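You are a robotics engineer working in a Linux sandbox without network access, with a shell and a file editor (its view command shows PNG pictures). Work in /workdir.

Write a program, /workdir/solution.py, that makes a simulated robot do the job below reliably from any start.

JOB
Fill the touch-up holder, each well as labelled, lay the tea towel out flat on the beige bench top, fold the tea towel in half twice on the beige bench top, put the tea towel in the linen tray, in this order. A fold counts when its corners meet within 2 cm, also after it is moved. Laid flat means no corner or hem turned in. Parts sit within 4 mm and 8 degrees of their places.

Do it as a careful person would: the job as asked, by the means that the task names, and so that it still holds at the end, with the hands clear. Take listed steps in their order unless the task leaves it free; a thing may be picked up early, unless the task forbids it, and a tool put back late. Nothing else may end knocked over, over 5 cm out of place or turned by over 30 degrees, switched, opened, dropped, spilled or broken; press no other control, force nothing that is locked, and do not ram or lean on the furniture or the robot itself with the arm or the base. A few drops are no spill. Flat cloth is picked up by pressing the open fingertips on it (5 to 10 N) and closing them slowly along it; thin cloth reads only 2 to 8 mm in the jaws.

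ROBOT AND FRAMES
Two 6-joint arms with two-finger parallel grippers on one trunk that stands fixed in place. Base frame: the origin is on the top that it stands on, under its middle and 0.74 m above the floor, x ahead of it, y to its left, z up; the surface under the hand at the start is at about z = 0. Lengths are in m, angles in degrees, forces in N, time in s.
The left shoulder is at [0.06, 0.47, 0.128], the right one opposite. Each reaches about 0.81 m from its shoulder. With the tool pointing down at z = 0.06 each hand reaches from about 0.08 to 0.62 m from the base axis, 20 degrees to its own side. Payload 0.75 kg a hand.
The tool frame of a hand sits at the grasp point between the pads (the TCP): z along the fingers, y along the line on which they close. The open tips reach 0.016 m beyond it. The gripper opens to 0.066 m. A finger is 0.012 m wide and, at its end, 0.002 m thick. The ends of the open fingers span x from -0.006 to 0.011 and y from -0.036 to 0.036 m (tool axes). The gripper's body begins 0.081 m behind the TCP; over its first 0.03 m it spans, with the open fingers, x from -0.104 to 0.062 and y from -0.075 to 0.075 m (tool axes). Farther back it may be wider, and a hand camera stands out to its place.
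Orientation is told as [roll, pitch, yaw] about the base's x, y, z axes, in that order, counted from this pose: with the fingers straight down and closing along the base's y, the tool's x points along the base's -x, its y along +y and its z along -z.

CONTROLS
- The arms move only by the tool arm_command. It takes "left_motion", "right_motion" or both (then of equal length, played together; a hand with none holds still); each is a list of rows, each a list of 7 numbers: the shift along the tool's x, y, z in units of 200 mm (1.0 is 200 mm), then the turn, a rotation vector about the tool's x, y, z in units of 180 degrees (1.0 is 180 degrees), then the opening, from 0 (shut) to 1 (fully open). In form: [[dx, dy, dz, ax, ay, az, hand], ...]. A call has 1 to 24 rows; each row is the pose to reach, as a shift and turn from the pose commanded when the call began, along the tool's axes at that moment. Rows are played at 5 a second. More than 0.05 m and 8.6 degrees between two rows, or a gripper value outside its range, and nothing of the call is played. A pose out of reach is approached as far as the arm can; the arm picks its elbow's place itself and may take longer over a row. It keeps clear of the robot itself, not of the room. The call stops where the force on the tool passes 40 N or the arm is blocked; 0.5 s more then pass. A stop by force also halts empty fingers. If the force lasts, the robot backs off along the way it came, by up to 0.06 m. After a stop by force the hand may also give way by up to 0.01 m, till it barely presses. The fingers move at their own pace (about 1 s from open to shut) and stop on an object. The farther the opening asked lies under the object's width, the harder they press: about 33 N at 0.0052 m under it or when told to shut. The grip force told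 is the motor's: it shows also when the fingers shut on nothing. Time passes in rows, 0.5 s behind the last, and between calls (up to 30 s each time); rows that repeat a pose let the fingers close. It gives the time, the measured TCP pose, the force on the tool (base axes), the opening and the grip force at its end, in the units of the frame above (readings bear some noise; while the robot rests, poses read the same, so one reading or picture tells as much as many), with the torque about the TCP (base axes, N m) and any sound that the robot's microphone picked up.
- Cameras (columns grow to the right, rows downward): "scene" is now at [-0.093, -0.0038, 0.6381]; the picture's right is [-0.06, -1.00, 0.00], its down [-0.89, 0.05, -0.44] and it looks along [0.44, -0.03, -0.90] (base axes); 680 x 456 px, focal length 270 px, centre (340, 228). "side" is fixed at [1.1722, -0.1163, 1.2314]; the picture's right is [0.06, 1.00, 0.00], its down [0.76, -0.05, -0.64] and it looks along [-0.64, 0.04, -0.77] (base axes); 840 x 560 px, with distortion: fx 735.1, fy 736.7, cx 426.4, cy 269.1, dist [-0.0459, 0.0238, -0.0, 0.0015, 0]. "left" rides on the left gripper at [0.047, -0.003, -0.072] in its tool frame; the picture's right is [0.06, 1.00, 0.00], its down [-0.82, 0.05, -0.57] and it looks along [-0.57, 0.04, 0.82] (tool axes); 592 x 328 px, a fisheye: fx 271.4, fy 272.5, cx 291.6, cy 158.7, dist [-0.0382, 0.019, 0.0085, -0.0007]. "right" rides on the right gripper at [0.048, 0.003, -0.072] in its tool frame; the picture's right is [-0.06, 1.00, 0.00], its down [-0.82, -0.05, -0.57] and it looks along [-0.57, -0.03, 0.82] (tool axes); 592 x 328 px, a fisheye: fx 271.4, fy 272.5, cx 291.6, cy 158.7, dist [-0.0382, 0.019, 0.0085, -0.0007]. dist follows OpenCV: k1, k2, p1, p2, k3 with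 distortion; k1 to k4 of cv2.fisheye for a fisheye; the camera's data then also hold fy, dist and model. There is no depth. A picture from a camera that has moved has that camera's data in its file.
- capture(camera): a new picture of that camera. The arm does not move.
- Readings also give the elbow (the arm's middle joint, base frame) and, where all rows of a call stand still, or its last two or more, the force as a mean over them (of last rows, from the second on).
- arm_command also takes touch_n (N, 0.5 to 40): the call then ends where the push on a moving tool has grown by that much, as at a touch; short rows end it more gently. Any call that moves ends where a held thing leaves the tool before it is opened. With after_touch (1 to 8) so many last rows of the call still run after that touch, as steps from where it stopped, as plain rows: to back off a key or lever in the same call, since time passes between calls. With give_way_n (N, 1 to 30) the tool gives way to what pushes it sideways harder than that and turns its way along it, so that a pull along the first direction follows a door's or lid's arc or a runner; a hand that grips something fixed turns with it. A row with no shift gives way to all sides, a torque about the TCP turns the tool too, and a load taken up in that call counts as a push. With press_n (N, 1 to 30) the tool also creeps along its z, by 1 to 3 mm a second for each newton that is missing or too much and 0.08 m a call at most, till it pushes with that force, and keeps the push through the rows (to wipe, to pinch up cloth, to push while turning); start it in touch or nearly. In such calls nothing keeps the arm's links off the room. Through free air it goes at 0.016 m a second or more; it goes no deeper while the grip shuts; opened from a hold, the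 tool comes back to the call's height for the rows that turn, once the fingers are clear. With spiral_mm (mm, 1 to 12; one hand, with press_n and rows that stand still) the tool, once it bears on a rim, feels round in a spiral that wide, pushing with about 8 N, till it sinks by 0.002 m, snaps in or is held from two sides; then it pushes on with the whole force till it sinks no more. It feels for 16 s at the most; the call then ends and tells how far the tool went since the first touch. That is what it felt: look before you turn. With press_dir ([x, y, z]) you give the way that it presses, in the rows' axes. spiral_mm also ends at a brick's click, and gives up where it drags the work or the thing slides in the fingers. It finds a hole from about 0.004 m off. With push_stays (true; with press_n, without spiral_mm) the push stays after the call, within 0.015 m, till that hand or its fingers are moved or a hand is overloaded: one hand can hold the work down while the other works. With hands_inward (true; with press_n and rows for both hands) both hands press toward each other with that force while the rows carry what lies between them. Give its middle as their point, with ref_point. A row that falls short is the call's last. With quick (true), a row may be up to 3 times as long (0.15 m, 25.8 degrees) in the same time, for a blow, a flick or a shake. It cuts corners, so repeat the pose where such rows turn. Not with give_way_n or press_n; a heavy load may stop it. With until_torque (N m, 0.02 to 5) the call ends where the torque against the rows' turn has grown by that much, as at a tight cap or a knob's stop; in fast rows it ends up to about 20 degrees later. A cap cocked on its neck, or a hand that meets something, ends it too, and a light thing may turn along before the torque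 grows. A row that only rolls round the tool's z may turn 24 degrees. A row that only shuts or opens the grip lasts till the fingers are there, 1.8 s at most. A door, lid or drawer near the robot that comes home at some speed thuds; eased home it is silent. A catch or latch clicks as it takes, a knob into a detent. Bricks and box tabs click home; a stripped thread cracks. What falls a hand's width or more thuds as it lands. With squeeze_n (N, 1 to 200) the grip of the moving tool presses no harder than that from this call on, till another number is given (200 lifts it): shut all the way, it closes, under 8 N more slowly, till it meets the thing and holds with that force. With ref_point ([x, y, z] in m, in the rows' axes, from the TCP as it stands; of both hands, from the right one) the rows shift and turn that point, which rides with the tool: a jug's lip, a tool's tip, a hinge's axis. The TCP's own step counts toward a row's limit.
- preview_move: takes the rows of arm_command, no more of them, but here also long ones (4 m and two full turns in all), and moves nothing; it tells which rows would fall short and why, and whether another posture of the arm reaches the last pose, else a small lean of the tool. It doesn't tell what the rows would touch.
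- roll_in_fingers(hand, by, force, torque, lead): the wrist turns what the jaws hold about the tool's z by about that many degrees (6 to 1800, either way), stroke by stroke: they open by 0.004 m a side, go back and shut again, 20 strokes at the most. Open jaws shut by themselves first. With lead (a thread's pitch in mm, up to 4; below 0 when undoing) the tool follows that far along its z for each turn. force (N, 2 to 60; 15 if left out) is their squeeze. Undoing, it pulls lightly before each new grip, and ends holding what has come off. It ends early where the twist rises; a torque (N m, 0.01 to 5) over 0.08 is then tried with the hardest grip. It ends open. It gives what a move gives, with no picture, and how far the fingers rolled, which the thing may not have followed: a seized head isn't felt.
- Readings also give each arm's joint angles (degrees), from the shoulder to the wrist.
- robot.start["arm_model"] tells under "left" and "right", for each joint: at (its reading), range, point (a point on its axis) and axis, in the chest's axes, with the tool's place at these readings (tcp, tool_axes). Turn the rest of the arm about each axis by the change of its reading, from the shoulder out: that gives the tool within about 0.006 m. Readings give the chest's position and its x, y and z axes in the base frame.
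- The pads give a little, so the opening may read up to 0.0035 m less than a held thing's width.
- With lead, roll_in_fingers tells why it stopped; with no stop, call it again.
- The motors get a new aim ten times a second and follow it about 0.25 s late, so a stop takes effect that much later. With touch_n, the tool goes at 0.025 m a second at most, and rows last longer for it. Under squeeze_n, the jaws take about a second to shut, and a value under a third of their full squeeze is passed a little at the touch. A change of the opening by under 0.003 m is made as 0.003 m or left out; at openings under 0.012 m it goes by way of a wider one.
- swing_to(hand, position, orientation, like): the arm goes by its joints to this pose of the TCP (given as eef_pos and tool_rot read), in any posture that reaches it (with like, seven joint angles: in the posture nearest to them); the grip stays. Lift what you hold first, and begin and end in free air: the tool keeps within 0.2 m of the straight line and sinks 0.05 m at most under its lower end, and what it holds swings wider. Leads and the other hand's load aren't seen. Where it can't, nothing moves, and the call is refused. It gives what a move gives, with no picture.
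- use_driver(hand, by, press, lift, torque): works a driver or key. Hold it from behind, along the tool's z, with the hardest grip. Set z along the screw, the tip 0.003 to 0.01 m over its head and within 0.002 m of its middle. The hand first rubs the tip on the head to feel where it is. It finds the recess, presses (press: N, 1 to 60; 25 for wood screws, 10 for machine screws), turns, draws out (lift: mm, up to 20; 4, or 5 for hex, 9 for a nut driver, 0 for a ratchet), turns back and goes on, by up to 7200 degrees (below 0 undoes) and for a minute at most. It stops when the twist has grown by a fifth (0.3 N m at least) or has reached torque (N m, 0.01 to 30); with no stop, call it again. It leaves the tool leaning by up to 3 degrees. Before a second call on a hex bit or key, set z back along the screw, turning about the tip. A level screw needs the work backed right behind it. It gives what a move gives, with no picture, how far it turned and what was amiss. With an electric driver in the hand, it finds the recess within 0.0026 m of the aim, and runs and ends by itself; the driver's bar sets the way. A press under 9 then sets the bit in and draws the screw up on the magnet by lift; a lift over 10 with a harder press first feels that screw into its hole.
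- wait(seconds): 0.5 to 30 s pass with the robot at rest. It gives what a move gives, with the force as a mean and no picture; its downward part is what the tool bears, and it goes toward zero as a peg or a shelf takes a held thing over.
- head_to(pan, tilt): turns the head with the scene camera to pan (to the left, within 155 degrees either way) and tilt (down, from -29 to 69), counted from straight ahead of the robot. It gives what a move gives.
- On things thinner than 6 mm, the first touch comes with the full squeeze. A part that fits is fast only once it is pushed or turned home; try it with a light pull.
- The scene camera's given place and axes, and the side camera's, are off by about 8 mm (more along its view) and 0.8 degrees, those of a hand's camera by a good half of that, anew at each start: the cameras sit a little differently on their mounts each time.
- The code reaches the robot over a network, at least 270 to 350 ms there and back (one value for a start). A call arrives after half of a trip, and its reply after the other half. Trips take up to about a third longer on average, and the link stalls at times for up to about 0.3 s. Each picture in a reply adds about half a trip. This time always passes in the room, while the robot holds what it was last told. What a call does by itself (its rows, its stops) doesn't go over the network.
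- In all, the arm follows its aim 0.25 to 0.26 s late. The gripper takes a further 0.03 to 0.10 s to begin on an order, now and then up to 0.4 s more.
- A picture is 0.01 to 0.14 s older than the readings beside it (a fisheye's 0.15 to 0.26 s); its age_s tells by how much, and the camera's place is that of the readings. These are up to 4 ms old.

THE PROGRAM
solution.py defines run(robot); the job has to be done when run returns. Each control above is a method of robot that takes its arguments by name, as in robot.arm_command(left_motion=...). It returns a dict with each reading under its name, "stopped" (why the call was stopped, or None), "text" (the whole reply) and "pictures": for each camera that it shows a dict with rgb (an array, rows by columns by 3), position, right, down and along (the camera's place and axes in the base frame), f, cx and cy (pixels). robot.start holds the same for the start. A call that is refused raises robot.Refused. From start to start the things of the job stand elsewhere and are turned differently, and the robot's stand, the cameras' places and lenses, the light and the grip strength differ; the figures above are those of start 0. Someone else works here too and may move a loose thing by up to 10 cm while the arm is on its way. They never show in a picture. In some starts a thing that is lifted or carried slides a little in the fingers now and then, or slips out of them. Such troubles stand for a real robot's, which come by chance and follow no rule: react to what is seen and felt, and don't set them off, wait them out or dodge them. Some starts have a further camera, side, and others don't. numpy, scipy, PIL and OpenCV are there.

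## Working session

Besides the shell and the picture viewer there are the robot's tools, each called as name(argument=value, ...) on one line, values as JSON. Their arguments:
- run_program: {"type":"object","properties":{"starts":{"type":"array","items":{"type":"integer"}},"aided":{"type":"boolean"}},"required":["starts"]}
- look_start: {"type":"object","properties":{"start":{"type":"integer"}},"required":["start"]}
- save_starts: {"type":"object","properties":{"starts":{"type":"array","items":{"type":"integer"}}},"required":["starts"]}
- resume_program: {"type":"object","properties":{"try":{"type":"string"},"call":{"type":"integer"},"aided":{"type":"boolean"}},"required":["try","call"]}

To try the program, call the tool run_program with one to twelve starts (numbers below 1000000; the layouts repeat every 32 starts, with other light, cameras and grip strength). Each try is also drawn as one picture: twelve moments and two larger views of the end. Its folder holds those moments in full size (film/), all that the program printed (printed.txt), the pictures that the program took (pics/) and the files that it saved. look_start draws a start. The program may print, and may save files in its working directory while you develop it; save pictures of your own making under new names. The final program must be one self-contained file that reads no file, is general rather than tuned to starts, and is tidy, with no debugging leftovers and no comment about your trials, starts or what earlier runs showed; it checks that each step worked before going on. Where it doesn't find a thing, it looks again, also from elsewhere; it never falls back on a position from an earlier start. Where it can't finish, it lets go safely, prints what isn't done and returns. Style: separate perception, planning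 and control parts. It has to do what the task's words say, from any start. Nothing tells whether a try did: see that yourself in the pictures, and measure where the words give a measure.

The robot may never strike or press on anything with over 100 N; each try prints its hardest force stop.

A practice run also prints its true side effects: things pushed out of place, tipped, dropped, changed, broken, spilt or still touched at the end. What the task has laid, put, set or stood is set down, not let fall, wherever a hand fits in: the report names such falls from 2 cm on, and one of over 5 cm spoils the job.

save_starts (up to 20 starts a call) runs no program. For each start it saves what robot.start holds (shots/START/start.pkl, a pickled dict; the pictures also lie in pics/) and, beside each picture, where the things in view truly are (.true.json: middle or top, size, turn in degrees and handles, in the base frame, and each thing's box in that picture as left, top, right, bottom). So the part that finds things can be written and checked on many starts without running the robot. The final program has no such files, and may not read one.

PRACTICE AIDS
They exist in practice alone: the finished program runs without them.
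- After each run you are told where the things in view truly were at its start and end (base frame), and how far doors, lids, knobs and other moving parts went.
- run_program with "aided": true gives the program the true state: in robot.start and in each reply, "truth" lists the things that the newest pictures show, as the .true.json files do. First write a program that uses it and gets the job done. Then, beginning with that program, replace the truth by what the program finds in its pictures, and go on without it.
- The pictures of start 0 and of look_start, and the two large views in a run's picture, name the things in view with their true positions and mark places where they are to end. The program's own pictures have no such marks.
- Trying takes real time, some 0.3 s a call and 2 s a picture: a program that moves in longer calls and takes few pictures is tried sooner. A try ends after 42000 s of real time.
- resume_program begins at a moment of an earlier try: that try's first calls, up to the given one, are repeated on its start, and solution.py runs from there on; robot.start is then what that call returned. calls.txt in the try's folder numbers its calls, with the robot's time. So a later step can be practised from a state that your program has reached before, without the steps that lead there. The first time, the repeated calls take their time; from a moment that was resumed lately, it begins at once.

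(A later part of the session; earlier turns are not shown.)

```bash
cd /workdir; cat src/31_plan_towel.py
```

```text
# ======================================================================================
# Planning: where the hands go with the towel
# ======================================================================================

Hand = namedtuple("Hand", "kinematics pose")
LEAST_ROOM = 0.008
HOVER = 0.035
OVERHANG = 0.04


class Room(Obstacles):
    """The filled holder, the tray and the robot's stand; lane is the y of the free way between holder and tray."""

    def __init__(self, arms, holder, tray, far_edge):
        super().__init__(arms, holder, {kind: seat_in(holder, kind) for kind in KINDS})
        self.tray, self.far_edge = tray, far_edge
        self.holder_edge = holder_parts(holder)[0][:, 1].min()
        self.lane = (self.holder_edge + tray_parts(tray)[0][:, 1].max()) / 2 - 0.005

    def clearance(self, points):
        local = (points - self.tray.p) @ self.tray.R
        from_rim = np.abs((np.abs(local[:, :2]) - TRAY_HALF).max(axis=1)) - 0.002
        from_tray = np.hypot(np.maximum(from_rim, 0), np.maximum(local[:, 2] - TRAY_HEIGHT, 0))
        return min(super().clearance(points), from_tray.min())

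    def in_tray(self, points, inset=0.0):
        local = (at(points, 0.0) - self.tray.p) @ self.tray.R
        return (np.abs(local[..., :2]) < TRAY_HALF - inset).all(axis=-1)

    def for_hand(self, kinematics, pose, gap):
        """The clearance of a hand from the obstacles, of its body from the bench and of its arm from the post."""
        return min(self.clearance(placed(pose, hand_skin(round(gap, 3)))),
                   placed(pose, np.vstack(hand_parts()))[:, 2].min(),
                   length(link_points(kinematics, pose)[:, :2]).min() - POST_RADIUS - 0.04)

    def for_route(self, kinematics, route, gap=0.0, margin=0.05):
        """The least clearance along a route; below zero where the arm cannot follow it."""
        if any(kinematics.margin(pose) < margin for pose in route):
            return -1.0
        if np.abs(np.diff([kinematics.inverse(pose)[5] for pose in route])).max(initial=0.0) > np.pi:
            return -1.0
        return min(self.for_hand(kinematics, pose, gap) for pose in route)


def link_points(kinematics, pose):
    elbow, wrist, _ = kinematics.links(kinematics.inverse(pose))
    return np.vstack([np.linspace(kinematics.shoulder, elbow, 6), np.linspace(elbow, wrist, 7)])


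@functools.lru_cache(maxsize=1)
def hand_tree():
    return cKDTree(hand_skin(0.04))


def apart(a, b):
    """How far two hands and their arms are from each other, up to a few centimetres."""
    def from_hand(points, hand, reach):
        return min(hand_tree().query((points - hand.pose.p) @ hand.pose.R, distance_upper_bound=reach)[0].min(), reach)

    links_a, links_b = link_points(*a), link_points(*b)
    return min(from_hand(placed(a.pose, hand_skin(0.04)[::3]), b, 0.06),
               from_hand(links_a, b, 0.11) - 0.05, from_hand(links_b, a, 0.11) - 0.05,
               length(links_a[:, None] - links_b).min() - 0.10)


def reaching(kinematics, tip, R):
    """The pose with the fingertips at a point, leaning outward from orientation R as little as the reach allows."""
    axis = at(-left_of(direction(kinematics.azimuth(tip))), 0.0)
    poses = [tool_at(tip, R)]
    for lean in np.arange(0.03, 1.9, 0.03):
        if kinematics.margin(poses[-1]) > 0.13:
            return poses[-1]
        poses.append(tool_at(tip, turn(axis * lean) @ R))
    return max(poses, key=kinematics.margin)


def in_steps(poses, step=0.04):
    """The way from the first pose through the others, in short steps."""
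    steps = []
    for a, b in zip(poses, poses[1:]):
        count = int(max(length(b.p - a.p) / step, length(turn_between(a.R, b.R)) / 0.25)) + 1
        steps += [blend(a, b, t) for t in np.arange(1, count + 1) / count]
    return steps


def plan_transfer(room, hand, goal, gap, other):
    """A route for an empty hand over the cloth and the obstacles, clear of the other hand."""
    kinematics, start = hand

    def lifted(pose, height):
        return reaching(kinematics, at(tip_of(pose), max(height, tip_of(pose)[2])), pose.R)

    def over(height, detour):
        top, end = lifted(start, height), lifted(moved(goal, at(unit(goal.p - other.pose.p) * detour, 0.0)), height)
        first, last = kinematics.inverse(top), kinematics.inverse(end)
        return [kinematics.forward(joints) for joints in np.linspace(first, last, 9)] + [blend(end, goal, 0.5), goal]

    def clearance(route):
        return min(0.035, *(room.for_hand(kinematics, pose, gap) for pose in route[1:-2]),
                   *(apart(Hand(kinematics, pose), other) + 0.01 for pose in route[1:]))

    if length((goal.p - start.p)[:2]) < 0.06 and length(turn_between(start.R, goal.R)) < 0.5:
        return [raised(start, max(start.p[2], min(goal.p[2], start.p[2] + 0.03))), goal]
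    best = None
    for height, detour in itertools.product((0.11, 0.15, 0.20), (0.0, 0.04, 0.08)):
        route = over(height, detour)
        free = clearance(route)
        if best is None or free > best[0] + 0.003:
            best = (free, route)
        if free >= 0.035:
            break
    if best[0] < 0.02: log('   tight transfer %.3f' % best[0])  # dev
    return best[1]


def pinch_poses(kinematics, room, spot, across, gap, slack=0):
    """Poses with both fingertips at the height of a spot, closing along a direction give or take some degrees.

    They come with their costs, the cheapest first.
    """
    azimuth = kinematics.azimuth(spot)
    options = []
    for skew, flip, lean in itertools.product(range(-slack, slack + 1, 15), (-90, 90), range(-35, 36, 5)):
        yaw = heading(across) + np.radians(skew + flip)
        cost = np.radians(1.5 * abs(skew) + abs(lean)) + 0.05 * abs(wrap(yaw - azimuth))
        options.append((cost, tool_at(spot, pointing_down(yaw, np.radians(lean)))))
    for cost, pose in sorted(options, key=lambda option: option[0]):
        if room.for_route(kinematics, [pose, moved(pose, 0.06 * UP)], gap, margin=0.11) > LEAST_ROOM:
            yield cost, pose


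def plan_pinch(kinematics, room, spot, across, gap, slack=0, other=None):
    """The best pose for a pinch, or None."""
    poses = (pose for _, pose in pinch_poses(kinematics, room, spot, across, gap, slack))
    return next((pose for pose in poses if other is None or apart(Hand(kinematics, pose), other) > 0.015), None)


def plan_look(kinematics, room, point, yaw, distance):
    """A pose from which the hand camera sees a point from above, at about this yaw or half a turn from it; or None."""
    azimuth = kinematics.azimuth(point)
    yaws = sorted((yaw, yaw + np.pi), key=lambda each: abs(wrap(each - azimuth)) - 0.9 * (each == yaw))
    poses = (looking_at(point, pointing_down(each, lean, azimuth), distance)
             for each in yaws for lean in np.arange(0.0, 1.1, 0.04))
    return next((pose for pose in poses if room.for_route(kinematics, [pose], FULL_GAP, margin=0.08) > 0.02), None)


def holding_route(hand, tips, turned=0.0):
    """Upright poses that take the fingertips through some points while the hand's yaw changes by an angle."""
    kinematics, start = hand
    corners = np.vstack([tip_of(start), tips])
    points = np.vstack([np.linspace(a, b, 4)[1:] for a, b in zip(corners, corners[1:])])
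    first, last = kinematics.azimuth(corners[0]), kinematics.azimuth(corners[-1])
    roll = wrap(yaw_of(start.R) - first)
    rolls = np.linspace(roll, np.clip(roll + turned - wrap(last - first), -2.6, 2.6), len(points) + 1)[1:]
    return [reaching(kinematics, point, pointing_down(kinematics.azimuth(point) + roll))
            for point, roll in zip(points, rolls)]


def plan_hoist(hand):
    """A route that raises the fingertips so high that the other hand fits under the hanging towel."""
    kinematics, start = hand
    low, top = tip_of(start), np.array([0.225, -0.11 * kinematics.mirror, 0.68])
    first, last = kinematics.azimuth(low), kinematics.azimuth(top)
    tips = [low + 0.06 * UP, (low + top) / 2 + 0.04 * UP, top]
    return holding_route(hand, tips, wrap(last - first) - wrap(yaw_of(start.R) - first))


def level_pose(kinematics, point, before=0.0, aside=0.0, dip=0.0):
    """A pose with the fingers about level and the camera under them, at a point or some way before it."""
    R = pointing_down(np.radians(105) * kinematics.mirror, np.pi / 2 - dip)
    return Pose(point + aside * kinematics.mirror * R[:, 1] - at(before * unit(R[:2, 2]), 0.0), R)


def plan_level_look(kinematics, room, point, aside):
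    """A pose for a view toward a point from its own height, or from as much higher as the obstacles ask for."""
    poses = [level_pose(kinematics, point + rise * UP, 0.15, aside, dip=0.14) for rise in np.arange(0, 0.07, 0.005)]
    return next((pose for pose in poses if room.clearance(placed(pose, hand_skin(FULL_GAP))) > 0.035), poses[-1])


def plan_spread(room, hands, span):
    """Routes that bring two holding hands side by side, a span apart and leaning toward each other."""
    routes = []
    for (kinematics, start), side in zip(hands, (1, -1)):
        tip = np.array([0.33, room.lane + side * span / 2, 0.37])
        goal = reaching(kinematics, tip, pointing_down(-side * np.pi / 2, np.interp(span, (0.2, 0.4), (0.8, 0.3))))
        joints = np.linspace(kinematics.inverse(start), kinematics.inverse(goal), 13)[1:]
        tips = np.linspace(tip_of(start), tip, 13)[1:]
        routes.append([tool_at(point, kinematics.forward(q).R) for point, q in zip(tips, joints)])
    return routes


def pair_routes(hands, middles, shares=None):
    """Routes for the left and the right hand on which their middle goes through some points.

    By the given share of the way at each point, the line between them is turned to run along y.
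    """
    line = tip_of(hands[0].pose) - tip_of(hands[1].pose)
    turned = 0.0 if shares is None else wrap(np.pi / 2 - heading(line))
    shares = np.zeros(len(middles)) if shares is None else np.array(shares)
    halves = at(direction(heading(line) + turned * shares) * length(line[:2]) / 2, 0.0)
    return [holding_route(hand, np.array(middles) + side * halves, turned) for hand, side in zip(hands, (1, -1))]


def plan_hem_lift(room, hands, far):
    """Routes that raise a held hem till the towel hangs free: a far hem close to the robot, a near one far from it."""
    middle = (tip_of(hands[0].pose) + tip_of(hands[1].pose))[:2] / 2
    shares, heights = np.array([0.15, 0.4, 0.8, 1.0]), np.array([0.08, 0.17, 0.28, 0.335])
    options = [pair_routes(hands, at(middle + shares[:, None] * ([x, room.lane] - middle), heights), [0.1, 0.4, 0.9, 1])
               for x in ((0.125, 0.145, 0.17) if far else (0.4,))]
    return next((routes for routes in options if pair_clearance(room, hands, routes) > 0.02), options[-1])


def pair_clearance(room, hands, routes):
    return min(room.for_route(hand.kinematics, route[-2:]) for hand, route in zip(hands, routes))


def plan_lay_away(room, hands):
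    """Poses for two hands that lay the hanging towel out away from the robot.

    They sink slowly at first, so that its lower corners slide on the bench and are not turned under.
    """
    first = np.mean([tip_of(hand.pose)[0] for hand in hands])
    course = [(first, 0.262), (0.26, 0.2), (0.36, 0.145), (0.43, 0.09), (0.48, 0.052), (0.5, 0.038)]
    return [route[2::3] for route in pair_routes(hands, [(x, room.lane, z) for x, z in course])]


def plan_overhang(room, hands):
    """Routes that take the hanging towel out beyond the bench's far edge."""
    return pair_routes(hands, [(room.far_edge + OVERHANG, room.lane, 0.335)])


def plan_draw(room, hands, end):
    """Poses for two hands that let the towel down beyond the far edge and draw it back over that edge.

    The edge combs it flat. They stop short of the right arm's foot.
    """
    options = []
    for shift in np.arange(5)[:, None] * [0.015, 0.01]:
        last = end + shift
        middles = [(room.far_edge + OVERHANG, room.lane, 0.2), (room.far_edge + OVERHANG, room.lane, 0.1),
                   (room.far_edge - 0.06, room.lane, 0.075), (0.38, room.lane, 0.07), at(last + [0.06, 0], 0.055),
                   at(last, 0.038)]
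        routes = [route[2::3] for route in pair_routes(hands, middles)]
        options.append((min(pair_clearance(room, hands, routes), 0.014) - 0.02 * shift[0], routes))
    return max(options, key=lambda option: option[0])[1]


RELEASE_GAP = 0.05
Release = namedtuple("Release", "leant shifts")


def plan_release(room, hand, outward):
    """How a hand leans to point a held corner outward, opens away from its lower finger, and strokes on outward."""
    kinematics, start = hand
    for lean, stroke in itertools.product((42, 34, 26, 18), (0.025, 0.0)):
        R = pointing_down(yaw_of(start.R), np.radians(lean), heading(outward))
        leant = tool_at(tip_of(start), reaching(kinematics, tip_of(start) + at(0.03 * outward, 0.015), R).R)
        opened = np.sign(leant.R[:2, 1] @ outward) * leant.R[:, 1] * RELEASE_GAP / 2
        shifts = [opened, opened + at(stroke * outward, 0.0)]
        route = [start, leant] + [moved(leant, shift) for shift in shifts]
        if room.for_route(kinematics, route, RELEASE_GAP) > LEAST_ROOM:
            log('  release lean', lean, stroke)  # dev
            return Release(leant, shifts)
    log('  release upright')  # dev
    return Release(start, [0.01 * UP] * 2)


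Fold = namedtuple("Fold", "hang inset gap gathered press lead off_line tolerance least_gaps tilts")
FIRST_FOLD = Fold(hang=0.127, inset=0.016, gap=0.050, gathered=0.0, press=7, lead=0.0, off_line=0.0045,
                  tolerance=0.0025, least_gaps=(0.001, 0.001), tilts=(45,))
SECOND_FOLD = Fold(hang=0.197, inset=0.013, gap=0.054, gathered=0.022, press=9, lead=0.012, off_line=0.003,
                   tolerance=0.003, least_gaps=(0.0029, 0.001), tilts=(22, 16, 10))
FoldPlan = namedtuple("FoldPlan", "ends pinches base lift overhang lay")


def edge_frame(xy, z, way, tilt=0.0):
    """The frame of a held edge that travels along a way, with the hands leaning ahead of it."""
    return Pose(at(xy, z), about_z(heading(way)) @ about_y(tilt))


def fold_frames(room, fold, end, far_tilt, last_tilt):
    """Frames for a fold's edge: where the cloth hangs free, out beyond the bench's far edge, down, and back."""
    beyond, high = room.far_edge + OVERHANG - 0.01, fold.hang + 0.045
    course = [(0.46, high, 22), (beyond, high, far_tilt), (beyond, 0.08, far_tilt - 14), (beyond - 0.11, 0.072, 22)]
    course += [(0.35, 0.07, 15)] * (fold is FIRST_FOLD)
    course += [(end[0] + before, z, last_tilt) for before, z in ((0.06, 0.055), (0.015, 0.024), (0.0, 0.014))]
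    return [edge_frame((x, end[1]), z, (-1.0, 0.0), np.radians(tilt)) for x, z, tilt in course]


def fold_ends(room, fold):
    """Places where a fold's edge may be laid down: in the lane if it is long, or else between the two arms."""
    if fold is FIRST_FOLD:
        nearest = 0.21 + 0.5 * max(-0.07 - room.lane, 0.0)
        return box((nearest, nearest + 0.025), (room.lane, room.lane + 0.015))
    return box((room.far_edge - fold.hang - 0.04,), min(-0.015, room.holder_edge - 0.17) + np.array([0, 0.012, -0.015]))


def plan_fold(arms, room, fold, ends):
    """How both hands pinch a fold's line near its ends (left, right), lift it and lay it down; None if they cannot."""
    line, middle = unit(ends[0] - ends[1]), ends.mean(axis=0)
    base = edge_frame(middle, 0.001, left_of(line))
    spots = at(ends + fold.inset * np.array([-line, line]), 0.001)
    options = [list(pinch_poses(kinematics, room, spot, left_of(line), fold.gap))
               for kinematics, spot in zip(arms, spots)]
    for end, last_tilt, far_tilt in itertools.product(fold_ends(room, fold), fold.tilts, (54, 60, 48, 66, 42)):
        hanging, *lay = fold_frames(room, fold, end, far_tilt, last_tilt)
        free = Pose(np.array([middle[0], (middle[1] + end[1]) / 2, fold.hang + 0.075]), blend(base, hanging, 0.3).R)
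        lift = [raised(base, 0.03), free, hanging]
        frames = [base] + in_steps([base] + lift + lay, 0.08)
        routes = []
        for kinematics, poses in zip(arms, options):
            own = ((cost, [compose(frame, relative(base, pose)) for frame in frames]) for cost, pose in poses)
            routes.append([(cost, route) for cost, route in own if room.for_route(kinematics, route) > LEAST_ROOM])
        for (_, left), (_, right) in sorted(itertools.product(*routes), key=lambda pair: pair[0][0] + pair[1][0]):
            if all(apart(Hand(arms[0], a), Hand(arms[1], b)) > 0.02 for a, b in zip(left, right)):
                log('   fold plan', far_tilt, last_tilt, end, [np.degrees([np.arccos(min(-g.R[2, 2], 1)), yaw_of(g.R)]).round() for g in (left[0], right[0])], 'room', [round(room.for_route(k, r[3:-3]), 3) for k, r in zip(arms, (left, right))], [round(room.for_route(k, r), 3) for k, r in zip(arms, (left, right))], 'margin', [round(min(map(k.margin, r)), 2) for k, r in zip(arms, (left, right))])  # dev
                return FoldPlan(ends, (left[0], right[0]), base, in_steps(lift), in_steps([hanging, lay[0]]),
                                in_steps(lay, 0.06))
    return None


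def place_for_second_fold(room):
    """Where the once-folded towel lies best: along x, and far enough from the holder for the left hand to lean."""
    return flat_pose((0.31, min(-0.02, room.holder_edge - 0.21)), np.pi)


def plan_slide(kinematics, now, goal, contact, stretch=0.0):
    """Poses for shut fingers that rest on a point of a flat piece and take it along from one pose to another."""
    frames = [now] + in_steps([now, goal], 0.05)
    points = [placed(frame, at(contact * scale, 0.003))
              for scale, frame in zip(np.linspace(1, 1 + stretch, len(frames)), frames)]
    turned = np.linspace(0, turn_between(now.R, goal.R)[2], len(frames))
    first, last = kinematics.azimuth(points[0]), kinematics.azimuth(points[-1])
    yaw = first + wrap(last - first - turned[-1]) / 2
    return [reaching(kinematics, point, pointing_down(yaw + angle)) for point, angle in zip(points, turned)]


SCOOP_GAP = 0.04
SCOOP_TILT = np.radians(45)
Scoop = namedtuple("Scoop", "before under shut")


def plan_scoop(kinematics, room, nose, outward):
    """How the lower finger slides on the bench under a fold's edge and the upper one shuts on it; or None."""
    yaw = min((heading(outward) + side * np.pi / 2 for side in (-1, 1)),
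              key=lambda yaw: abs(wrap(yaw - kinematics.azimuth(nose))))
    R = pointing_down(yaw, SCOOP_TILT, heading(-outward))
    to_lower_tip = -np.sign(R[2, 1]) * R[:, 1] * SCOOP_GAP / 2
    before, under = (tool_at(at(nose + ahead * outward, 0.0) - to_lower_tip, R) for ahead in (0.02, -0.022))
    fits = room.for_route(kinematics, [moved(before, 0.06 * UP), before, under], SCOOP_GAP, margin=0.1) > 0.012
    return Scoop(before, under, moved(under, to_lower_tip)) if fits else None


def plan_carry(hand, tray, outward):
    """Routes that lift a scooped packet, take it beyond the tray's far rim, and lay it in over that rim."""
    kinematics, start = hand
    nose, hang, way = tip_of(start)[:2], SECOND_FOLD.hang, -tray.R[:2, 0]
    hold = relative(edge_frame(nose, tip_of(start)[2], outward, SCOOP_TILT), start)
    rim = tray.p[:2] - TRAY_HALF[0] * way

    def pose(xy, z, way):
        poses = [compose(edge_frame(xy, z, way, tilt), hold) for tilt in np.radians(np.arange(22, 61, 4))]
        return next((pose for pose in poses if kinematics.margin(moved(pose, 0.02 * UP)) > 0.1), poses[-1])

    high = hang + 0.075
    lift = [moved(start, 0.025 * UP)] + [pose(nose - back * outward, z, outward)
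                                         for back, z in ((0.03, 0.12), (0.09, hang), (0.11, high))]
    course = [(-0.045, hang + 0.012), (0.02, hang + 0.012), (0.055, hang - 0.003), (0.085, hang - 0.038),
              (0.107, hang - 0.072), (0.14, hang - 0.095), (0.2, 0.056), (TRAY_HALF[0] + 0.088, 0.022)]
    return lift, pose(rim - 0.045 * way, high, way), [pose(rim + inside * way, z, way) for inside, z in course]
```

```bash
cd /workdir; cat src/41_control_cloth.py; ls; ls runs 2>/dev/null | tail -15; cat dev/tl.py
```

```text
# ======================================================================================
# Control: touching, pinching and laying cloth
# ======================================================================================

EMPTY_GAP = 0.0009
SHUT_GAP = 0.00025


class Dangling(Trouble):
    """The towel has come to hang from one hand."""

    def __init__(self, why, arm):
        super().__init__(why)
        self.arm = arm


class ClothHands:
    """The moves of the two hands on cloth."""

    def __init__(self, rig):
        self.rig, self.room = rig, None
        self.deep_holds, self.have_held = set(), set()

    @staticmethod
    def hand(arm):
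        return Hand(arm.kinematics, arm.aim)

    def both(self):
        return [self.hand(arm) for arm in self.rig.arms]

    def go_to(self, arm, goal, gap):
        """Takes an empty hand to a pose: over the bench if it points down, or else by its joints."""
        if max(arm.aim.R[2, 2], goal.R[2, 2]) > -0.35:
            route = arc(arm.kinematics, arm.aim, goal, 10)
        else:
            route = plan_transfer(self.room, self.hand(arm), goal, max(gap, arm.gap), self.hand(self.rig.other(arm)))
        stopped = self.rig.move(arm, *route, gap=gap, rest=2)
        self.rig.regain_command(arm)
        if stopped:
            raise Trouble(f"the {arm.side} arm was stopped on its way")

    def park(self, *arms):
        for arm in sorted(arms, key=lambda arm: arm.kinematics.mirror * arm.tip[1]):
            goal = parking_pose(arm.kinematics)
            if self.room and length(arm.aim.p - goal.p) > 0.03:
                self.go_to(arm, goal, FULL_GAP)

    def clear_away(self):
        """Parks both hands, after feeling that the towel does not cling to those that have held it."""
        arms = [arm for arm in self.rig.arms if arm in self.have_held]
        if arms:
            self.rise(arms, max(0.12 - min(tip_of(arm.aim)[2] for arm in arms), 0.01))
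            self.rig.grip(arms, 0.0)
            self.rig.grip(arms, 0.0, rows=2)
            log('  CLING', [arm.gap for arm in arms])  # dev
        for arm in arms:
            if arm.gap > 2 * SHUT_GAP:
                raise Dangling("the towel clings to a finger", arm)
            self.have_held.remove(arm)
        self.park(*self.rig.arms)

    def rise(self, arms, height):
        self.rig.travel({arm: [moved(arm.aim, height * UP)] for arm in arms}, speed=0.1, rest=1)
        for arm in arms:
            self.rig.regain_command(arm)

    # Taking hold

    def touch(self, arm, goal):
        """Comes down from over the goal till the fingertips bear."""
        self.rig.home_in(arm, moved(goal, 0.018 * UP), speed=0.05)
        self.rig.home_in(arm, moved(goal, -0.012 * UP), touch_n=5)

    def press(self, arm, force, tilt=0.0):
        """Presses the fingertips down, after tilting the line between them by an angle; the push stays."""
        goal = pivoted(arm.command, tip_of(arm.command), np.append(np.zeros(3), tilt * self.tilt_axis(arm.command)))
        self.rig.play({arm: [goal] * 3}, {arm: [arm.told_gap] * 3}, press_n=force, press_dir=arm.down, push_stays=True)

    @staticmethod
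    def tilt_axis(pose):
        return unit(np.cross(pose.R[:, 1], UP))

    def level(self, arm, force):
        """Presses, and tilts the hand till both fingertips bear about alike."""
        step, limits, nudge = 0.0, {}, np.radians(0.35)
        hist = []  # dev
        for attempt in range(7):
            self.press(arm, force, step)
            tilt = np.arcsin(arm.pose.R[2, 1])
            lopsided = -(arm.torque @ self.tilt_axis(arm.pose)) / max(arm.force[2], 3.0) / (arm.gap / 2)
            hist.append('%.2f/%.2f/%.0f' % (np.degrees(tilt), lopsided, arm.force[2]))  # dev
            side, step = np.sign(lopsided), 0.0
            if abs(lopsided) < 0.5:
                if arm.force[2] <= 0.5 * force:
                    continue
                if abs(tilt) < 0.02:
                    break
            limits[side] = tilt
            if len(limits) == 2:
                step = -side * np.clip(np.ptp(list(limits.values())) / 2, 0.002, 0.008)
            else:
                step = -side * max(tilt * side + 0.5 * nudge, nudge * (1 + 0.5 * attempt))
        log('   level', arm.side, *hist, 'at', arm.tip)  # dev

    def gather(self, arms, force, gap=0.0, lead=0.0):
        """Closes the fingers slowly to a gap while they press on the cloth, those of a second hand some way behind."""
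        self.deep_holds -= set(arms)
        self.have_held |= set(arms)
        for _ in range(5):
            course = np.append(np.arange(arms[-1].gap + lead - 0.004, gap, -0.004), gap)
            gaps = {arm: np.clip(course - ahead, gap, max(arm.gap, gap)) for arm, ahead in zip(arms, (lead, 0.0))}
            way = dict(press_dir=arms[0].down) if len(arms) == 1 else {}
            stopped = self.rig.play({arm: [arm.command] * len(course) for arm in arms}, gaps, press_n=force, **way)
            if not stopped and max(arm.gap for arm in arms) < gap + 0.01:
                return

    def shut_on_ridge(self, arms):
        """Raises the pressing fingertips till they are just clear, and shuts them on the ridge between them."""
        clear = {arm: arm.tip[2] + 0.002 for arm in arms}
        for step in [0.012] + 8 * [0.004]:
            low = [arm for arm in arms if arm.tip[2] < clear[arm]]
            if low:
                self.rig.travel({arm: [moved(arm.aim, step * UP)] for arm in low}, speed=0.06)
                log('   ease', *[((arm.tip - at(np.zeros(2), clear[arm] - 0.002)) * 1000).round(1) for arm in arms], [arm.force[2] for arm in arms])  # dev
        self.rig.grip(arms, 0.0, rows=6)
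        self.rig.grip(arms, 0.0, rows=2)

    def catch(self, arm, dangle):
        """Comes up round a hanging corner and shuts the fingertips on it; backs off open if they took nothing."""
        under, around = (level_pose(arm.kinematics, point, 0.004)
                         for point in ((dangle.tip + dangle.middle) / 2 - 0.034 * UP, dangle.middle + 0.006 * UP))
        before = moved(under, -0.1 * under.R[:, 2])
        if min(self.room.for_hand(arm.kinematics, pose, FULL_GAP) for pose in (before, under)) < 0.02:
            return False
        for goal, speed in ((before, 0.2), (under, 0.12), (around, 0.08), (around, 0.08)):
            self.rig.home_in(arm, goal, speed=speed)
        log('   catch miss', ((arm.pose.p - around.p) @ around.R * 1000).round())  # dev
        self.rig.grip([arm], 0.0)
        self.rig.grip([arm], 0.0, rows=2)
        if arm.gap < EMPTY_GAP:
            self.rig.grip([arm], FULL_GAP)
            self.rig.home_in(arm, before, speed=0.15)
            return False
        self.deep_holds.add(arm)
        self.have_held.add(arm)
        return True

    # Moving with the cloth

    def check_carried(self, arms, stopped):
        """Cloth that is held behind the fingertips may not show in their gap."""
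        holding = [arm for arm in arms if arm.gap > SHUT_GAP or arm in self.deep_holds]
        if not holding:
            raise Trouble("the towel slipped out of the fingers")
        if len(holding) < len(arms):
            raise Dangling("the towel slipped out of one hand", holding[0])
        if stopped:
            raise Trouble("an arm was stopped with the towel")

    def carry(self, routes, speed, rest=0):
        """Takes holding hands along their routes."""
        self.check_carried(routes, self.rig.travel(routes, speed=speed, rest=rest))

    def carry_pair(self, routes, speed, rest=0):
        self.carry(dict(zip(self.rig.arms, routes)), speed, rest)

    def lay(self, routes):
        """Takes holding hands through their poses one by one, making up for how far they sag."""
        for poses in zip(*routes.values()):
            sags = [np.clip(arm.aim.p[2] - arm.pose.p[2], -0.005, 0.035) for arm in routes]
            steps = {arm: [moved(pose, sag * UP)] for arm, pose, sag in zip(routes, poses, sags)}
            stopped = self.rig.travel(steps, speed=0.08)
            if stopped and max(arm.tip[2] for arm in routes) < 0.065:
                return
            self.check_carried(routes, stopped)
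            log('     lay', *[(arm.tip * 1000).round() for arm in routes], 'want z %.0f' % (tip_of(poses[0])[2] * 1000), *[arm.gap for arm in routes])  # dev

    def pull_taut(self, step, longest, ease=0.002):
        """Draws the holding hands apart till the cloth holds them back, and eases off; returns their span."""
        left, right = self.rig.arms
        lags = []
        spans = []  # dev
        while length(left.tip - right.tip) < longest and len(lags) < 25:
            outward = at(unit((left.tip - right.tip)[:2]), 0.0)
            self.carry_pair([[moved(left.aim, step * outward)], [moved(right.aim, -step * outward)]], 0.03, rest=1)
            lags.append((left.command.p - left.read.p - right.command.p + right.read.p) @ outward)
            spans.append(length(left.tip - right.tip))  # dev
            if len(lags) > 2 and lags[-1] - min(lags[1:][-5:]) > 0.9 * step:
                self.carry_pair([[moved(left.aim, -ease * outward)], [moved(right.aim, ease * outward)]], 0.03)
                break
        log('   pull', np.round(spans, 3), np.round(lags, 4) * 1000, left.gap, right.gap)  # dev
        return length(left.tip - right.tip)

    def slide(self, routes, force):
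        """Sets shut fingers on the cloth at the start of their routes and drags it along."""
        for arm, route in routes.items():
            self.go_to(arm, moved(route[0], HOVER * UP), 0.0)
        for arm, route in routes.items():
            self.touch(arm, route[0])
        misses = {arm: arm.tip - tip_of(route[0]) for arm, route in routes.items()}
        for poses in list(zip(*routes.values()))[1:]:
            steps = {arm: [moved(pose, at(misses[arm], arm.tip[2] - tip_of(pose)[2]))]
                     for arm, pose in zip(routes, poses)}
            if self.rig.travel(steps, speed=0.06, press_n=force):
                raise Trouble("an arm was stopped while it slid the towel")
            log('   slide', *[((arm.tip - tip_of(pose)) * 1000).round() for arm, pose in zip(routes, poses)], *[arm.force for arm in routes])  # dev
        self.rise(list(routes), 0.04)

    def scoop(self, arm, scoop):
        """Slides the lower finger under a fold's edge and shuts the upper one onto it."""
        self.go_to(arm, moved(scoop.before, HOVER * UP), SCOOP_GAP)
        self.touch(arm, scoop.before)
        self.rig.grip([arm], SCOOP_GAP, rows=3, press_n=2, press_dir=arm.down)
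        shares = np.arange(1, 9) / 8
        ahead = at(scoop.under.p - arm.pose.p, 0.0)
        self.rig.play({arm: [moved(arm.command, share * ahead) for share in shares]}, {arm: [SCOOP_GAP] * 8},
                      press_n=2, press_dir=arm.down)
        log('   under', ((arm.pose.p - scoop.under.p) * 1000).round(1))  # dev
        self.rig.play({arm: [moved(arm.command, share * (scoop.shut.p - scoop.under.p)) for share in shares]},
                      {arm: SCOOP_GAP * (1 - shares)})
        self.rig.grip([arm], 0.0, rows=3)
        self.deep_holds.discard(arm)
        self.have_held.add(arm)

    # Letting go

    def let_go(self, arms):
        self.rig.grip(arms, RELEASE_GAP, rows=4)
        self.rise(arms, 0.08)

    def spill_corners(self, releases):
        """Lets go of pinched corners so that they open on the lower finger and are then stroked outward."""
        self.lay({arm: [release.leant] * 2 for arm, release in releases.items()})
        side_shot(self.rig, 'leant')  # dev
        routes = {arm: [moved(arm.aim, shift) for shift in release.shifts] for arm, release in releases.items()}
        self.rig.travel(routes, speed=0.03, gap=RELEASE_GAP)
        self.rise(list(releases), 0.06)

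    def slip_off(self, arm, aside=0.0):
        """Lets go of a fold's edge that lies on the bench, and draws the fingers out of it."""
        self.rig.regain_command(arm)
        self.rig.move(arm, moved(arm.aim, 0.012 * UP), speed=0.01, gap=0.04)
        self.rig.move(arm, moved(arm.aim, aside - 0.04 * arm.aim.R[:, 2]), speed=0.04, rest=1)

    def give_up_hold(self):
        """Lowers whatever the hands still hold onto the lane, well back from the far edge, and lets go."""
        shut = [arm for arm in self.rig.arms if arm.told_gap == 0]
        routes = {}
        self.park(*(arm for arm in self.rig.arms if shut and arm not in shut and arm.tip[2] > 0.1))
        for arm in shut:
            if arm.tip[2] > 0.06:
                self.rig.regain_command(arm)
                lane = self.room.lane
                place = (0.22, np.clip(arm.tip[1], lane - 0.19, lane + 0.18))
                routes[arm] = holding_route(self.hand(arm), [at(place, max(0.7 * arm.tip[2], 0.06)), at(place, 0.05)])
        if routes:
            self.rig.travel(routes, speed=0.12)
        if shut:
            self.rig.travel({arm: [moved(arm.aim, 0.012 * UP)] for arm in shut}, speed=0.01, gap=0.04)
        low = [arm for arm in self.rig.arms if arm.tip[2] < 0.08 or arm in shut]
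        if low:
            self.rise(low, 0.05)
build.py
dev
exp
pics
runs
shots
solution.py
src
start0
tmp
099_start79
099_start80
100_start57
101_start81
101_start82
101_start83
101_start84
101_start85
101_start86
101_start87
101_start88
101_start89
101_start90
101_start91
101_start92
import sys,re,glob
for d in sorted(glob.glob('/workdir/runs/'+sys.argv[1])):
    out=[]
    for l in open(d+'/log.txt'):
        m=re.match(r'\[(\d+) (\d+)\] +(.*)',l)
        if not m: continue
        c,t,s=m.groups()
        if s.startswith('FILLED'): out.append('F@'+t)
        elif s.startswith('STEP'): out.append('\n   [%s %s] f%s open %s:'%(c,t,s.split()[2],(re.findall(r'open ([\d.]+)',s)+['?'])[0]))
        elif s.startswith('TAKE') and 'Pinch' in s: out.append('%s%s%.1f'%('T' if 'press=6' in s or '7.5' in s or '0.044' in s else 'E',s.split()[1][0],float(re.search(r'\) gap ([\d.e-]+)',s)[1])*1000))
        elif s.startswith('CAUGHT'): out.append('C'+re.search(r'span ([\d.]+)',s)[1][1:])
        elif s.startswith('MISSED'): out.append('miss')
        elif s.startswith('TROUBLE'): out.append('!'+s[8:50])
        elif s.startswith('down TRUE') or s=='down': out.append('diag')
        elif s.startswith('hems'): out.append('H'+','.join(re.findall(r'\(-?[\d.]+, (-?1),',s)))
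        elif s.startswith('laid'): out.append('laid')
        elif s.startswith('short'): out.append(re.sub(r'[ .]+',' ',s[6:]).replace(' angles ',''))
        elif s.startswith('REJECT'): out.append(s)
        elif s.startswith('SHUT'): out.append(s)
        elif s.startswith(('strip','packet')): out.append(s.split()[0]+' '+re.search(r'01 .* 13 \d+',s)[0] if 'TRUE' in s else s)
        elif s.startswith(('DONE','CRASH')): out.append(s+'@'+t)
    print(d.split('/')[-1],' '.join(out))
```

```bash
cd /workdir; python3 dev/tl.py '101*' | cut -c1-200; cat exp/cap.py; cat runs/101_start84/printed.txt | tail -5; ls runs/101_start84 | head -20
```

```text
101_start81 F@363 
   [228 363] f0 open 0.25: H Er4.1 C.284 miss C.459 laid 
   [309 525] f0 open 0.58: H1 Tl3.6 Tr2.6 laid 
   [359 616] f0 open 0.83: H-1,1 Tl2.2 Tr2.4 laid 
   [406 720] f0 open 0.84: H1 Tl2.9 Tr2.9 laid 
   [449 806] f0 open 0.86: H-1,1 Tl11.3 Tr2.4 laid !the towel clings to a finger C.426 C.429 laid 
   [562 1018] f0 open 0.59: H1 Tl3.8 Tr2.6 laid 
   [608 1106] f0 open 0.85: H1,-1 Tl2.4 Tr2.6 laid 
   [655 1194] f0 open 1.0: [14 12 39 26 ][106 106 107 163 ] H-1,1,-1,1,1 Tl1.9 Tr2.4 laid 
   [706 1295] f0 open 0.99: [21 15 16 6 ][ 94 106 105 130 ] H1,-1,1,-1 Tl2.2 Tr3.1 laid 
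   [755 1394] f0 open 0.99: [16 18 27 20 ][ 96 110 105 140 ] H-1,1,-1,1,1 Tl1.9 Tr2.4 laid 
   [807 1500] f0 open 0.94: [32 18 17 40 ][121 115 109 141 ] H1,-1,1,-1 Tl2.4 Tr2.4 laid
101_start82 F@370 
   [230 370] f0 open 0.25: H Er4.5 C.328 C.416 laid 
   [292 496] f0 open 0.62: [-1 7 32 72 ][180 109 106 98 ] H1,1 Tl2.6 Tr1.9 laid 
   [350 612] f0 open 0.64: [-10 11 13 78 ][180 99 113 97 ] H1,1 Tl2.9 Tr2.6 laid 
   [403 721] f0 open 0.65: [ 1 8 25 47 ][180 101 98 115 ] H1,1 Tl2.9 Tr2.6 laid !the towel clings to a finger C.418 C.353 C.390 laid 
   [528 968] f0 open 0.39: H El3.8 C.356 C.422 laid 
   [590 1106] f0 open 0.45: [51 6 12 37 ][111 109 180 180 ] H-1,1,1 Tl2.9 Tr4.8 laid 
   [649 1244] f0 open 0.47: H1 Tl2.2 Tr3.5 laid 
   [697 1334] f0 open 0.9: [17 3 4 14 ][110 102 180 105 ] H-1,-1,1 Tl2.6 Tr2.2 laid 
   [751 1444] f0 open 1.0: [19 9 9 20 ][108 110 109 100 ] H1,-1,1,-1 Tl2.2 Tr2.6 laid
101_start83 F@347 
   [226 347] f0 open 0.24: H Er3.8 C.343 C.432 laid 
   [290 468] f0 open 0.58: H1 Tl3.6 Tr2.3 laid 
   [337 550] f0 open 0.71: H-1,1,1 Tl4.2 Tr2.7 laid 
   [389 648] f0 open 0.75: H1,-1 Tl3.4 Tr2.7 laid 
   [436 736] f0 open 0.96: [ 8 11 50 25 ][111 92 105 133 ] H-1,1,-1,1,1,1 Tl2.5 Tr2.7 !the towel slipped out of one hand C.423 miss miss C.475 laid 
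   [568 987] f0 open 0.58: H1 Tl4.0 Tr2.3 laid 
   [616 1076] f0 open 0.86: H-1,1 Tl2.3 Tr2.5 laid 
   [666 1176] f0 open 0.95: [54 9 9 31 ][153 115 107 109 ] H1,-1,1,-1 Tl2.5 Tr2.7 laid 
   [718 1274] f0 open 0.96: [18 16 25 14 ][108 114 113 111 ] SHUT [0.0025, 0.003] dist [430. 426. 129. 116.] 
   [780 1372] f1 open 0.51: 
   [799 1412] f1 open 0.5: strip 01 5 32 12 03 420 12 427 02 428 13 419 SHUT [0.0046, 0.0029] dist [191. 195. 197. 189.] 
   [878 1532] f2 open 0.26: packet 01 7 32 4 03 12 12 6 02 9 13 8 
   [911 1594] f2 open 0.27: packet 01 7 32 3 03 11 12 5 02 8 13 8 DONE@1603
101_start84 !the arm was stopped on its way {'name': 'c F@407 
   [252 407] f0 open 0.22: H Er3.8 C.333 C.438 laid 
   [324 545] f0 open 0.57: H1 Tl3.5 Tr2.3 laid 
   [373 637] f0 open 0.76: H-1,1 Tl3.5 Tr2.0 laid 
   [426 747] f0 open 0.79: H1 Tl2.6 Tr2.3 laid 
   [470 826] f0 open 0.96: [14 16 10 -6 ][ 97 92 114 180 ] H-1,-1,1 Tl0.0 Tl2.3 Tr2.3 laid 
   [543 970] f0 open 0.97: [52 14 7 11 ][123 96 115 90 ] H1,-1,1,-1 Tl2.3 Tr2.6 laid 
   [592 1066] f0 open 0.98: [25 20 19 9 ][ 96 150 117 107 ] H-1,1,1 Tl2.3 Tr2.3 laid 
   [646 1183] f0 open 0.97: H1,-1,-1 Tl2.9 Tr2.3 laid 
   [693 1274] f0 open 0.98: [15 26 20 14 ][112 143 115 105 ] H-1,1,-1,1 Tl0.0 Tl2.3 Tr2.3 laid 
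   [759 1406] f0 open 0.98: [53 16 15 8 ][ 97 147 111 107 ] H1,-1,1,-1 Tl2.0 Tr2.3 laid 
   [806 1501] f0 open 0.98: [28 12 19 11 ][101 147 111 103 ] H1,-1,-1,1 Er2.6 C.401 C.413 laid
101_start85 F@385 
   [239 385] f0 open 0.25: H Er5.5 C.307 C.431 laid 
   [301 520] f0 open 0.55: H1,-1 Tl3.9 Tr2.3 laid 
   [351 608] f0 open 0.85: H-1,1 Tl2.3 Tr2.5 laid 
   [396 696] f0 open 0.97: [37 15 5 17 ][110 108 107 105 ] H1,-1,1,-1 Tl2.5 Tr2.3 laid 
   [443 785] f0 open 0.97: [11 12 17 16 ][104 116 112 113 ] SHUT [0.0025, 0.0025] dist [440. 430. 117. 128.] 
   [519 902] f1 open 0.52: 
   [538 943] f1 open 0.51: strip 01 7 32 8 03 426 12 429 02 429 13 426 SHUT [0.0042, 0.0029] dist [200. 201. 187. 185.] 
   [602 1054] f2 open 0.25: packet 01 9 32 2 03 12 12 6 02 9 13 8 
   [634 1117] f2 open 0.27: packet 01 13 32 4 03 12 12 5 02 10 13 8 DONE@1126
101_start86 F@371 
   [230 371] f0 open 0.19: H Er5.1 C.333 C.436 laid 
   [296 513] f0 open 0.6: H1 Tl3.5 Tr2.3 laid 
   [343 611] f0 open 0.84: H-1,1 Tl0.0 Tl2.3 Tr2.7 laid 
   [400 734] f0 open 0.99: [22 24 12 8 ][105 111 109 113 ] H1,-1,1,-1 Tl2.7 Tr2.3 laid 
   [451 833] f0 open 0.99: [16 14 19 17 ][106 113 113 118 ] SHUT [0.0027, 0.0027] dist [427. 427. 129. 113.] 
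   [513 936] f1 open 0.51: 
   [532 977] f1 open 0.5: strip 01 2 32 8 03 421 12 428 02 428 13 421 SHUT [0.0051, 0.0031] dist [194. 194. 196. 190.] 
   [596 1098] f2 open 0.27: packet 01 4 32 6 03 9 12 9 02 9 13 10 
   [628 1162] f2 open 0.27: packet 01 4 32 4 03 7 12 6 02 7 13 8 DONE@1172
101_start87 F@358 
   [226 358] f0 open 0.22: H Er2.9 C.296 C.404 laid 
   [296 488] f0 open 0.56: H1,1 Tl2.6 Tr5.8 laid 
   [342 587] f0 open 0.84: H-1,1 Tl2.6 Tr2.2 laid 
   [395 685] f0 open 0.99: [27 9 9 13 ][104 112 104 107 ] H1,-1,1,-1 Tl2.6 Tr2.2 laid 
   [447 787] f0 open 0.98: [17 9 22 13 ][104 111 115 109 ] SHUT [0.0026, 0.0029] dist [441. 430. 118. 125.] 
   [509 889] f1 open 0.51: 
   [528 930] f1 open 0.5: strip 01 7 32 9 03 424 12 422 02 428 13 418 SHUT [0.0022, 0.0016] dist [196. 188. 203. 202.] !the fold's line was not pinched evenly and 
   [579 1015] f1 open 0.49: 
   [592 1046] f1 open 0.5: strip 01 9 32 8 03 431 12 426 02 435 13 422 SHUT [0.0022, 0.0026] dist [198. 188. 202. 198.] !the fold's line was not pinched evenly and 
   [660 1149] f1 open 0.5: 
   [673 1180] f1 open 0.5: strip 01 10 32 7 03 414 12 408 02 418 13 404 REJECT 
   [677 1189] f0 open 0.5: H El2.9 C.411 C.420 laid 
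   [743 1322] f0 open 0.56: H1,1 Tl2.9 Tr2.6 laid !the towel clings to a finger C.415 C.398 laid 
   [848 1527] f0 open 0.57: H1 Tl2.6 Tr3.2 laid
101_start88 !the primer pot is not where it was {'name' F@383 
   [235 383] f0 open 0.24: H Er10.9 C.416 C.431 laid 
   [307 519] f0 open 0.49: H1,1,-1 Tl2.7 Tr2.6 laid 
   [353 612] f0 open 0.74: H-1,1,1 Tl2.7 Tr2.2 laid 
   [401 712] f0 open 0.91: [52 13 34 28 ][ 98 112 109 154 ] H1,-1,1,-1 Tl2.6 Tr2.2 laid 
   [449 804] f0 open 0.91: [48 9 32 31 ][ 98 110 107 146 ] H-1,1,-1,1 Tl1.9 Tr2.7 laid 
   [506 927] f0 open 0.85: [16 45 36 61 ][ 68 147 100 148 ] H1,-1,1,-1,-1 Tl3.1 Tr2.6 laid 
   [559 1036] f0 open 0.9: [45 43 28 38 ][103 158 109 120 ] H1,-1,1,-1,-1,1 Tl2.7 Tr2.4 laid 
   [613 1145] f0 open 0.92: [43 45 43 21 ][101 159 112 152 ] H-1,1,-1,1,-1 Tl1.7 Tr2.2 laid 
   [667 1252] f0 open 0.98: [18 50 8 9 ][102 157 107 105 ] H1,-1,1,-1 Tl2.4 Tr2.4 laid 
   [717 1347] f0 open 0.97: [22 35 25 17 ][100 160 106 109 ] H-1,1,-1,1,1,-1,1 Tl2.7 Tr2.6 laid 
   [769 1467] f0 open 0.83: [29 68 11 44 ][ 93 152 110 112 ] H1,-1,1,-1,-1,-1 Er2.2 C.369 miss C.419 laid
101_start89 !the polish jar is not where it was {'name' !the arm was stopped on its way {'name': 's !the swab tube has to be taken anew {'name' !the cleaner bottle is not where it was {'n !the cleaner
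   [327 574] f0 open 0.22: H Er9.0 C.329 C.422 laid 
   [389 697] f0 open 0.59: H1,1 Tl3.0 Tr3.0 laid 
   [437 789] f0 open 0.79: H-1,1,1 Tl2.3 Tr2.3 laid 
   [487 884] f0 open 0.78: H1,-1 Tl2.8 Tr2.5 laid 
   [531 973] f0 open 0.85: [35 13 88 34 ][152 118 112 101 ] H-1,1,-1,1 Tl2.3 Tr2.3 laid 
   [582 1083] f0 open 0.89: [25 13 28 15 ][180 118 109 108 ] H1,1,-1,1 Tl2.8 Tr2.3 laid 
   [631 1182] f0 open 0.98: [15 17 12 9 ][105 116 109 104 ] SHUT [0.003, 0.003] dist [439. 434. 125. 123.] 
   [693 1288] f1 open 0.52: 
   [712 1329] f1 open 0.5: strip 01 2 32 3 03 429 12 429 02 428 13 430 SHUT [0.0037, 0.003] dist [194. 195. 195. 195.] 
   [781 1445] f2 open 0.27: packet 01 6 32 9 03 11 12 11 02 15 13 11 
   [814 1509] f2 open 0.27: packet 01 9 32 6 03 12 12 5 02 7 13 9 DONE@1518
101_start90 F@356 
   [226 356] f0 open 0.23: H Er6.5 C.277 C.411 laid 
   [292 489] f0 open 0.6: [-20 31 -33 28 ][115 156 180 180 ] H-1,1 Tl2.6 Tr3.1 laid 
   [348 610] f0 open 0.6: H1,1 Tl2.9 Tr2.1 !the towel slipped out of one hand C.387 C.426 laid 
   [442 788] f0 open 0.58: H1 Tl2.3 Tr3.6 laid 
   [488 871] f0 open 0.85: H-1,1 Tl2.3 Tr0.0 Tr4.7 laid 
   [551 992] f0 open 0.9: [91 22 36 15 ][113 151 109 102 ] H1,-1,1 Tl2.3 Tr3.1 laid 
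   [606 1097] f0 open 0.95: [19 20 45 15 ][108 122 117 109 ] H-1,1,-1,1 Tl2.6 Tr2.3 laid 
   [660 1214] f0 open 0.96: [20 16 36 12 ][109 110 111 100 ] H1,-1,1,-1 Tl2.3 Tr2.9 laid 
   [714 1314] f0 open 0.96: [16 9 63 14 ][114 118 135 107 ] H-1,1,-1,1,1 Tl2.9 Tr3.1 laid 
   [768 1434] f0 open 0.97: [31 17 11 13 ][112 107 95 105 ] H1,-1,1,-1 Tl2.6 Tr2.1 laid
101_start91 !the sanding paste pot is not where it was  F@393 
   [242 393] f0 open 0.27: H Er1.5 C.370 C.366 C.430 laid 
   [326 564] f0 open 0.57: H1 Tl2.6 Tr2.4 laid 
   [376 659] f0 open 0.81: H-1,1 Tl2.2 Tr1.9 laid 
   [422 747] f0 open 0.99: [27 9 11 16 ][111 110 121 103 ] H1,-1,1,-1 Tl2.6 Tr2.4 laid 
   [471 848] f0 open 0.98: [18 15 24 15 ][105 109 113 103 ] SHUT [0.0024, 0.0024] dist [432. 418. 116. 130.] 
   [533 947] f1 open 0.51: 
   [552 988] f1 open 0.5: strip 01 11 32 7 03 425 12 421 02 427 13 419 SHUT [0.0024, 0.0036] dist [194. 185. 206. 211.] !the fold's line was not pinched evenly and 
   [600 1076] f1 open 0.49: 
   [613 1107] f1 open 0.5: strip 01 11 32 3 03 430 12 424 02 430 13 423 SHUT [0.0022, 0.0027] dist [194. 186. 205. 206.] !the fold's line was not pinched evenly and 
   [667 1198] f1 open 0.5: 
   [680 1229] f1 open 0.51: strip 01 11 32 3 03 424 12 416 02 424 13 416 SHUT [0.0036, 0.0032] dist [186. 167. 190. 195.] 
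   [758 1356] f2 open 0.28: packet 01 32 32 25 03 7 12 14 02 23 13 36 REJECT 
   [762 1365] f0 open 0.28: H Er0.0 Er2.4 C.194 C.249 C.339 C.410 laid
101_start92 F@381 
   [238 381] f0 open 0.25: H Er2.7 C.346 C.420 laid 
   [301 521] f0 open 0.56: H1 Tl3.2 Tr2.0 laid 
   [351 619] f0 open 0.77: H-1,1 Tl2.9 Tr2.2 laid 
   [400 712] f0 open 0.84: H1,-1 Tl2.4 Tr2.4 laid 
   [442 787] f0 open 0.92: [ 22 12 22 -12 ][122 107 111 180 ] H-1,-1 Tl2.2 Tr2.2 laid 
   [501 906] f0 open 0.98: [26 9 14 10 ][107 112 110 91 ] H1,-1,1,-1 Tl2.2 Tr2.2 laid 
   [550 1000] f0 open 0.98: [17 8 23 9 ][107 107 115 113 ] SHUT [0.0025, 0.0025] dist [429. 432. 129. 118.] 
   [641 1133] f1 open 0.51: 
   [660 1174] f1 open 0.5: strip 01 14 32 5 03 419 12 427 02 423 13 423 SHUT [0.0034, 0.002] dist [185. 191. 197. 193.] 
   [730 1289] f2 open 0.25: packet 01 14 32 10 03 20 12 9 02 11 13 18 
   [763 1352] f2 open 0.26: packet 01 15 32 11 03 18 12 10 02 13 13 19 DONE@1361
DEV.update(cap=1500)
_run=run
def run(robot):
    try: _run(robot)
    except Exception:
        import traceback; log('CRASH',traceback.format_exc()); raise
Stopped, as cap. Not done: laying the towel flat and folding it, folding the towel again, putting the towel in the tray.
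calls.txt
d0041_cal.pkl
d0043_survey.pkl
d0053_held.pkl
d0055_held.pkl
d0057_held.pkl
d0072_held.pkl
d0074_held.pkl
d0076_held.pkl
d0092_held.pkl
d0094_held.pkl
d0096_held.pkl
d0114_held.pkl
d0116_held.pkl
d0118_held.pkl
d0134_held.pkl
d0136_held.pkl
d0138_held.pkl
d0156_held.pkl
d0158_held.pkl
```

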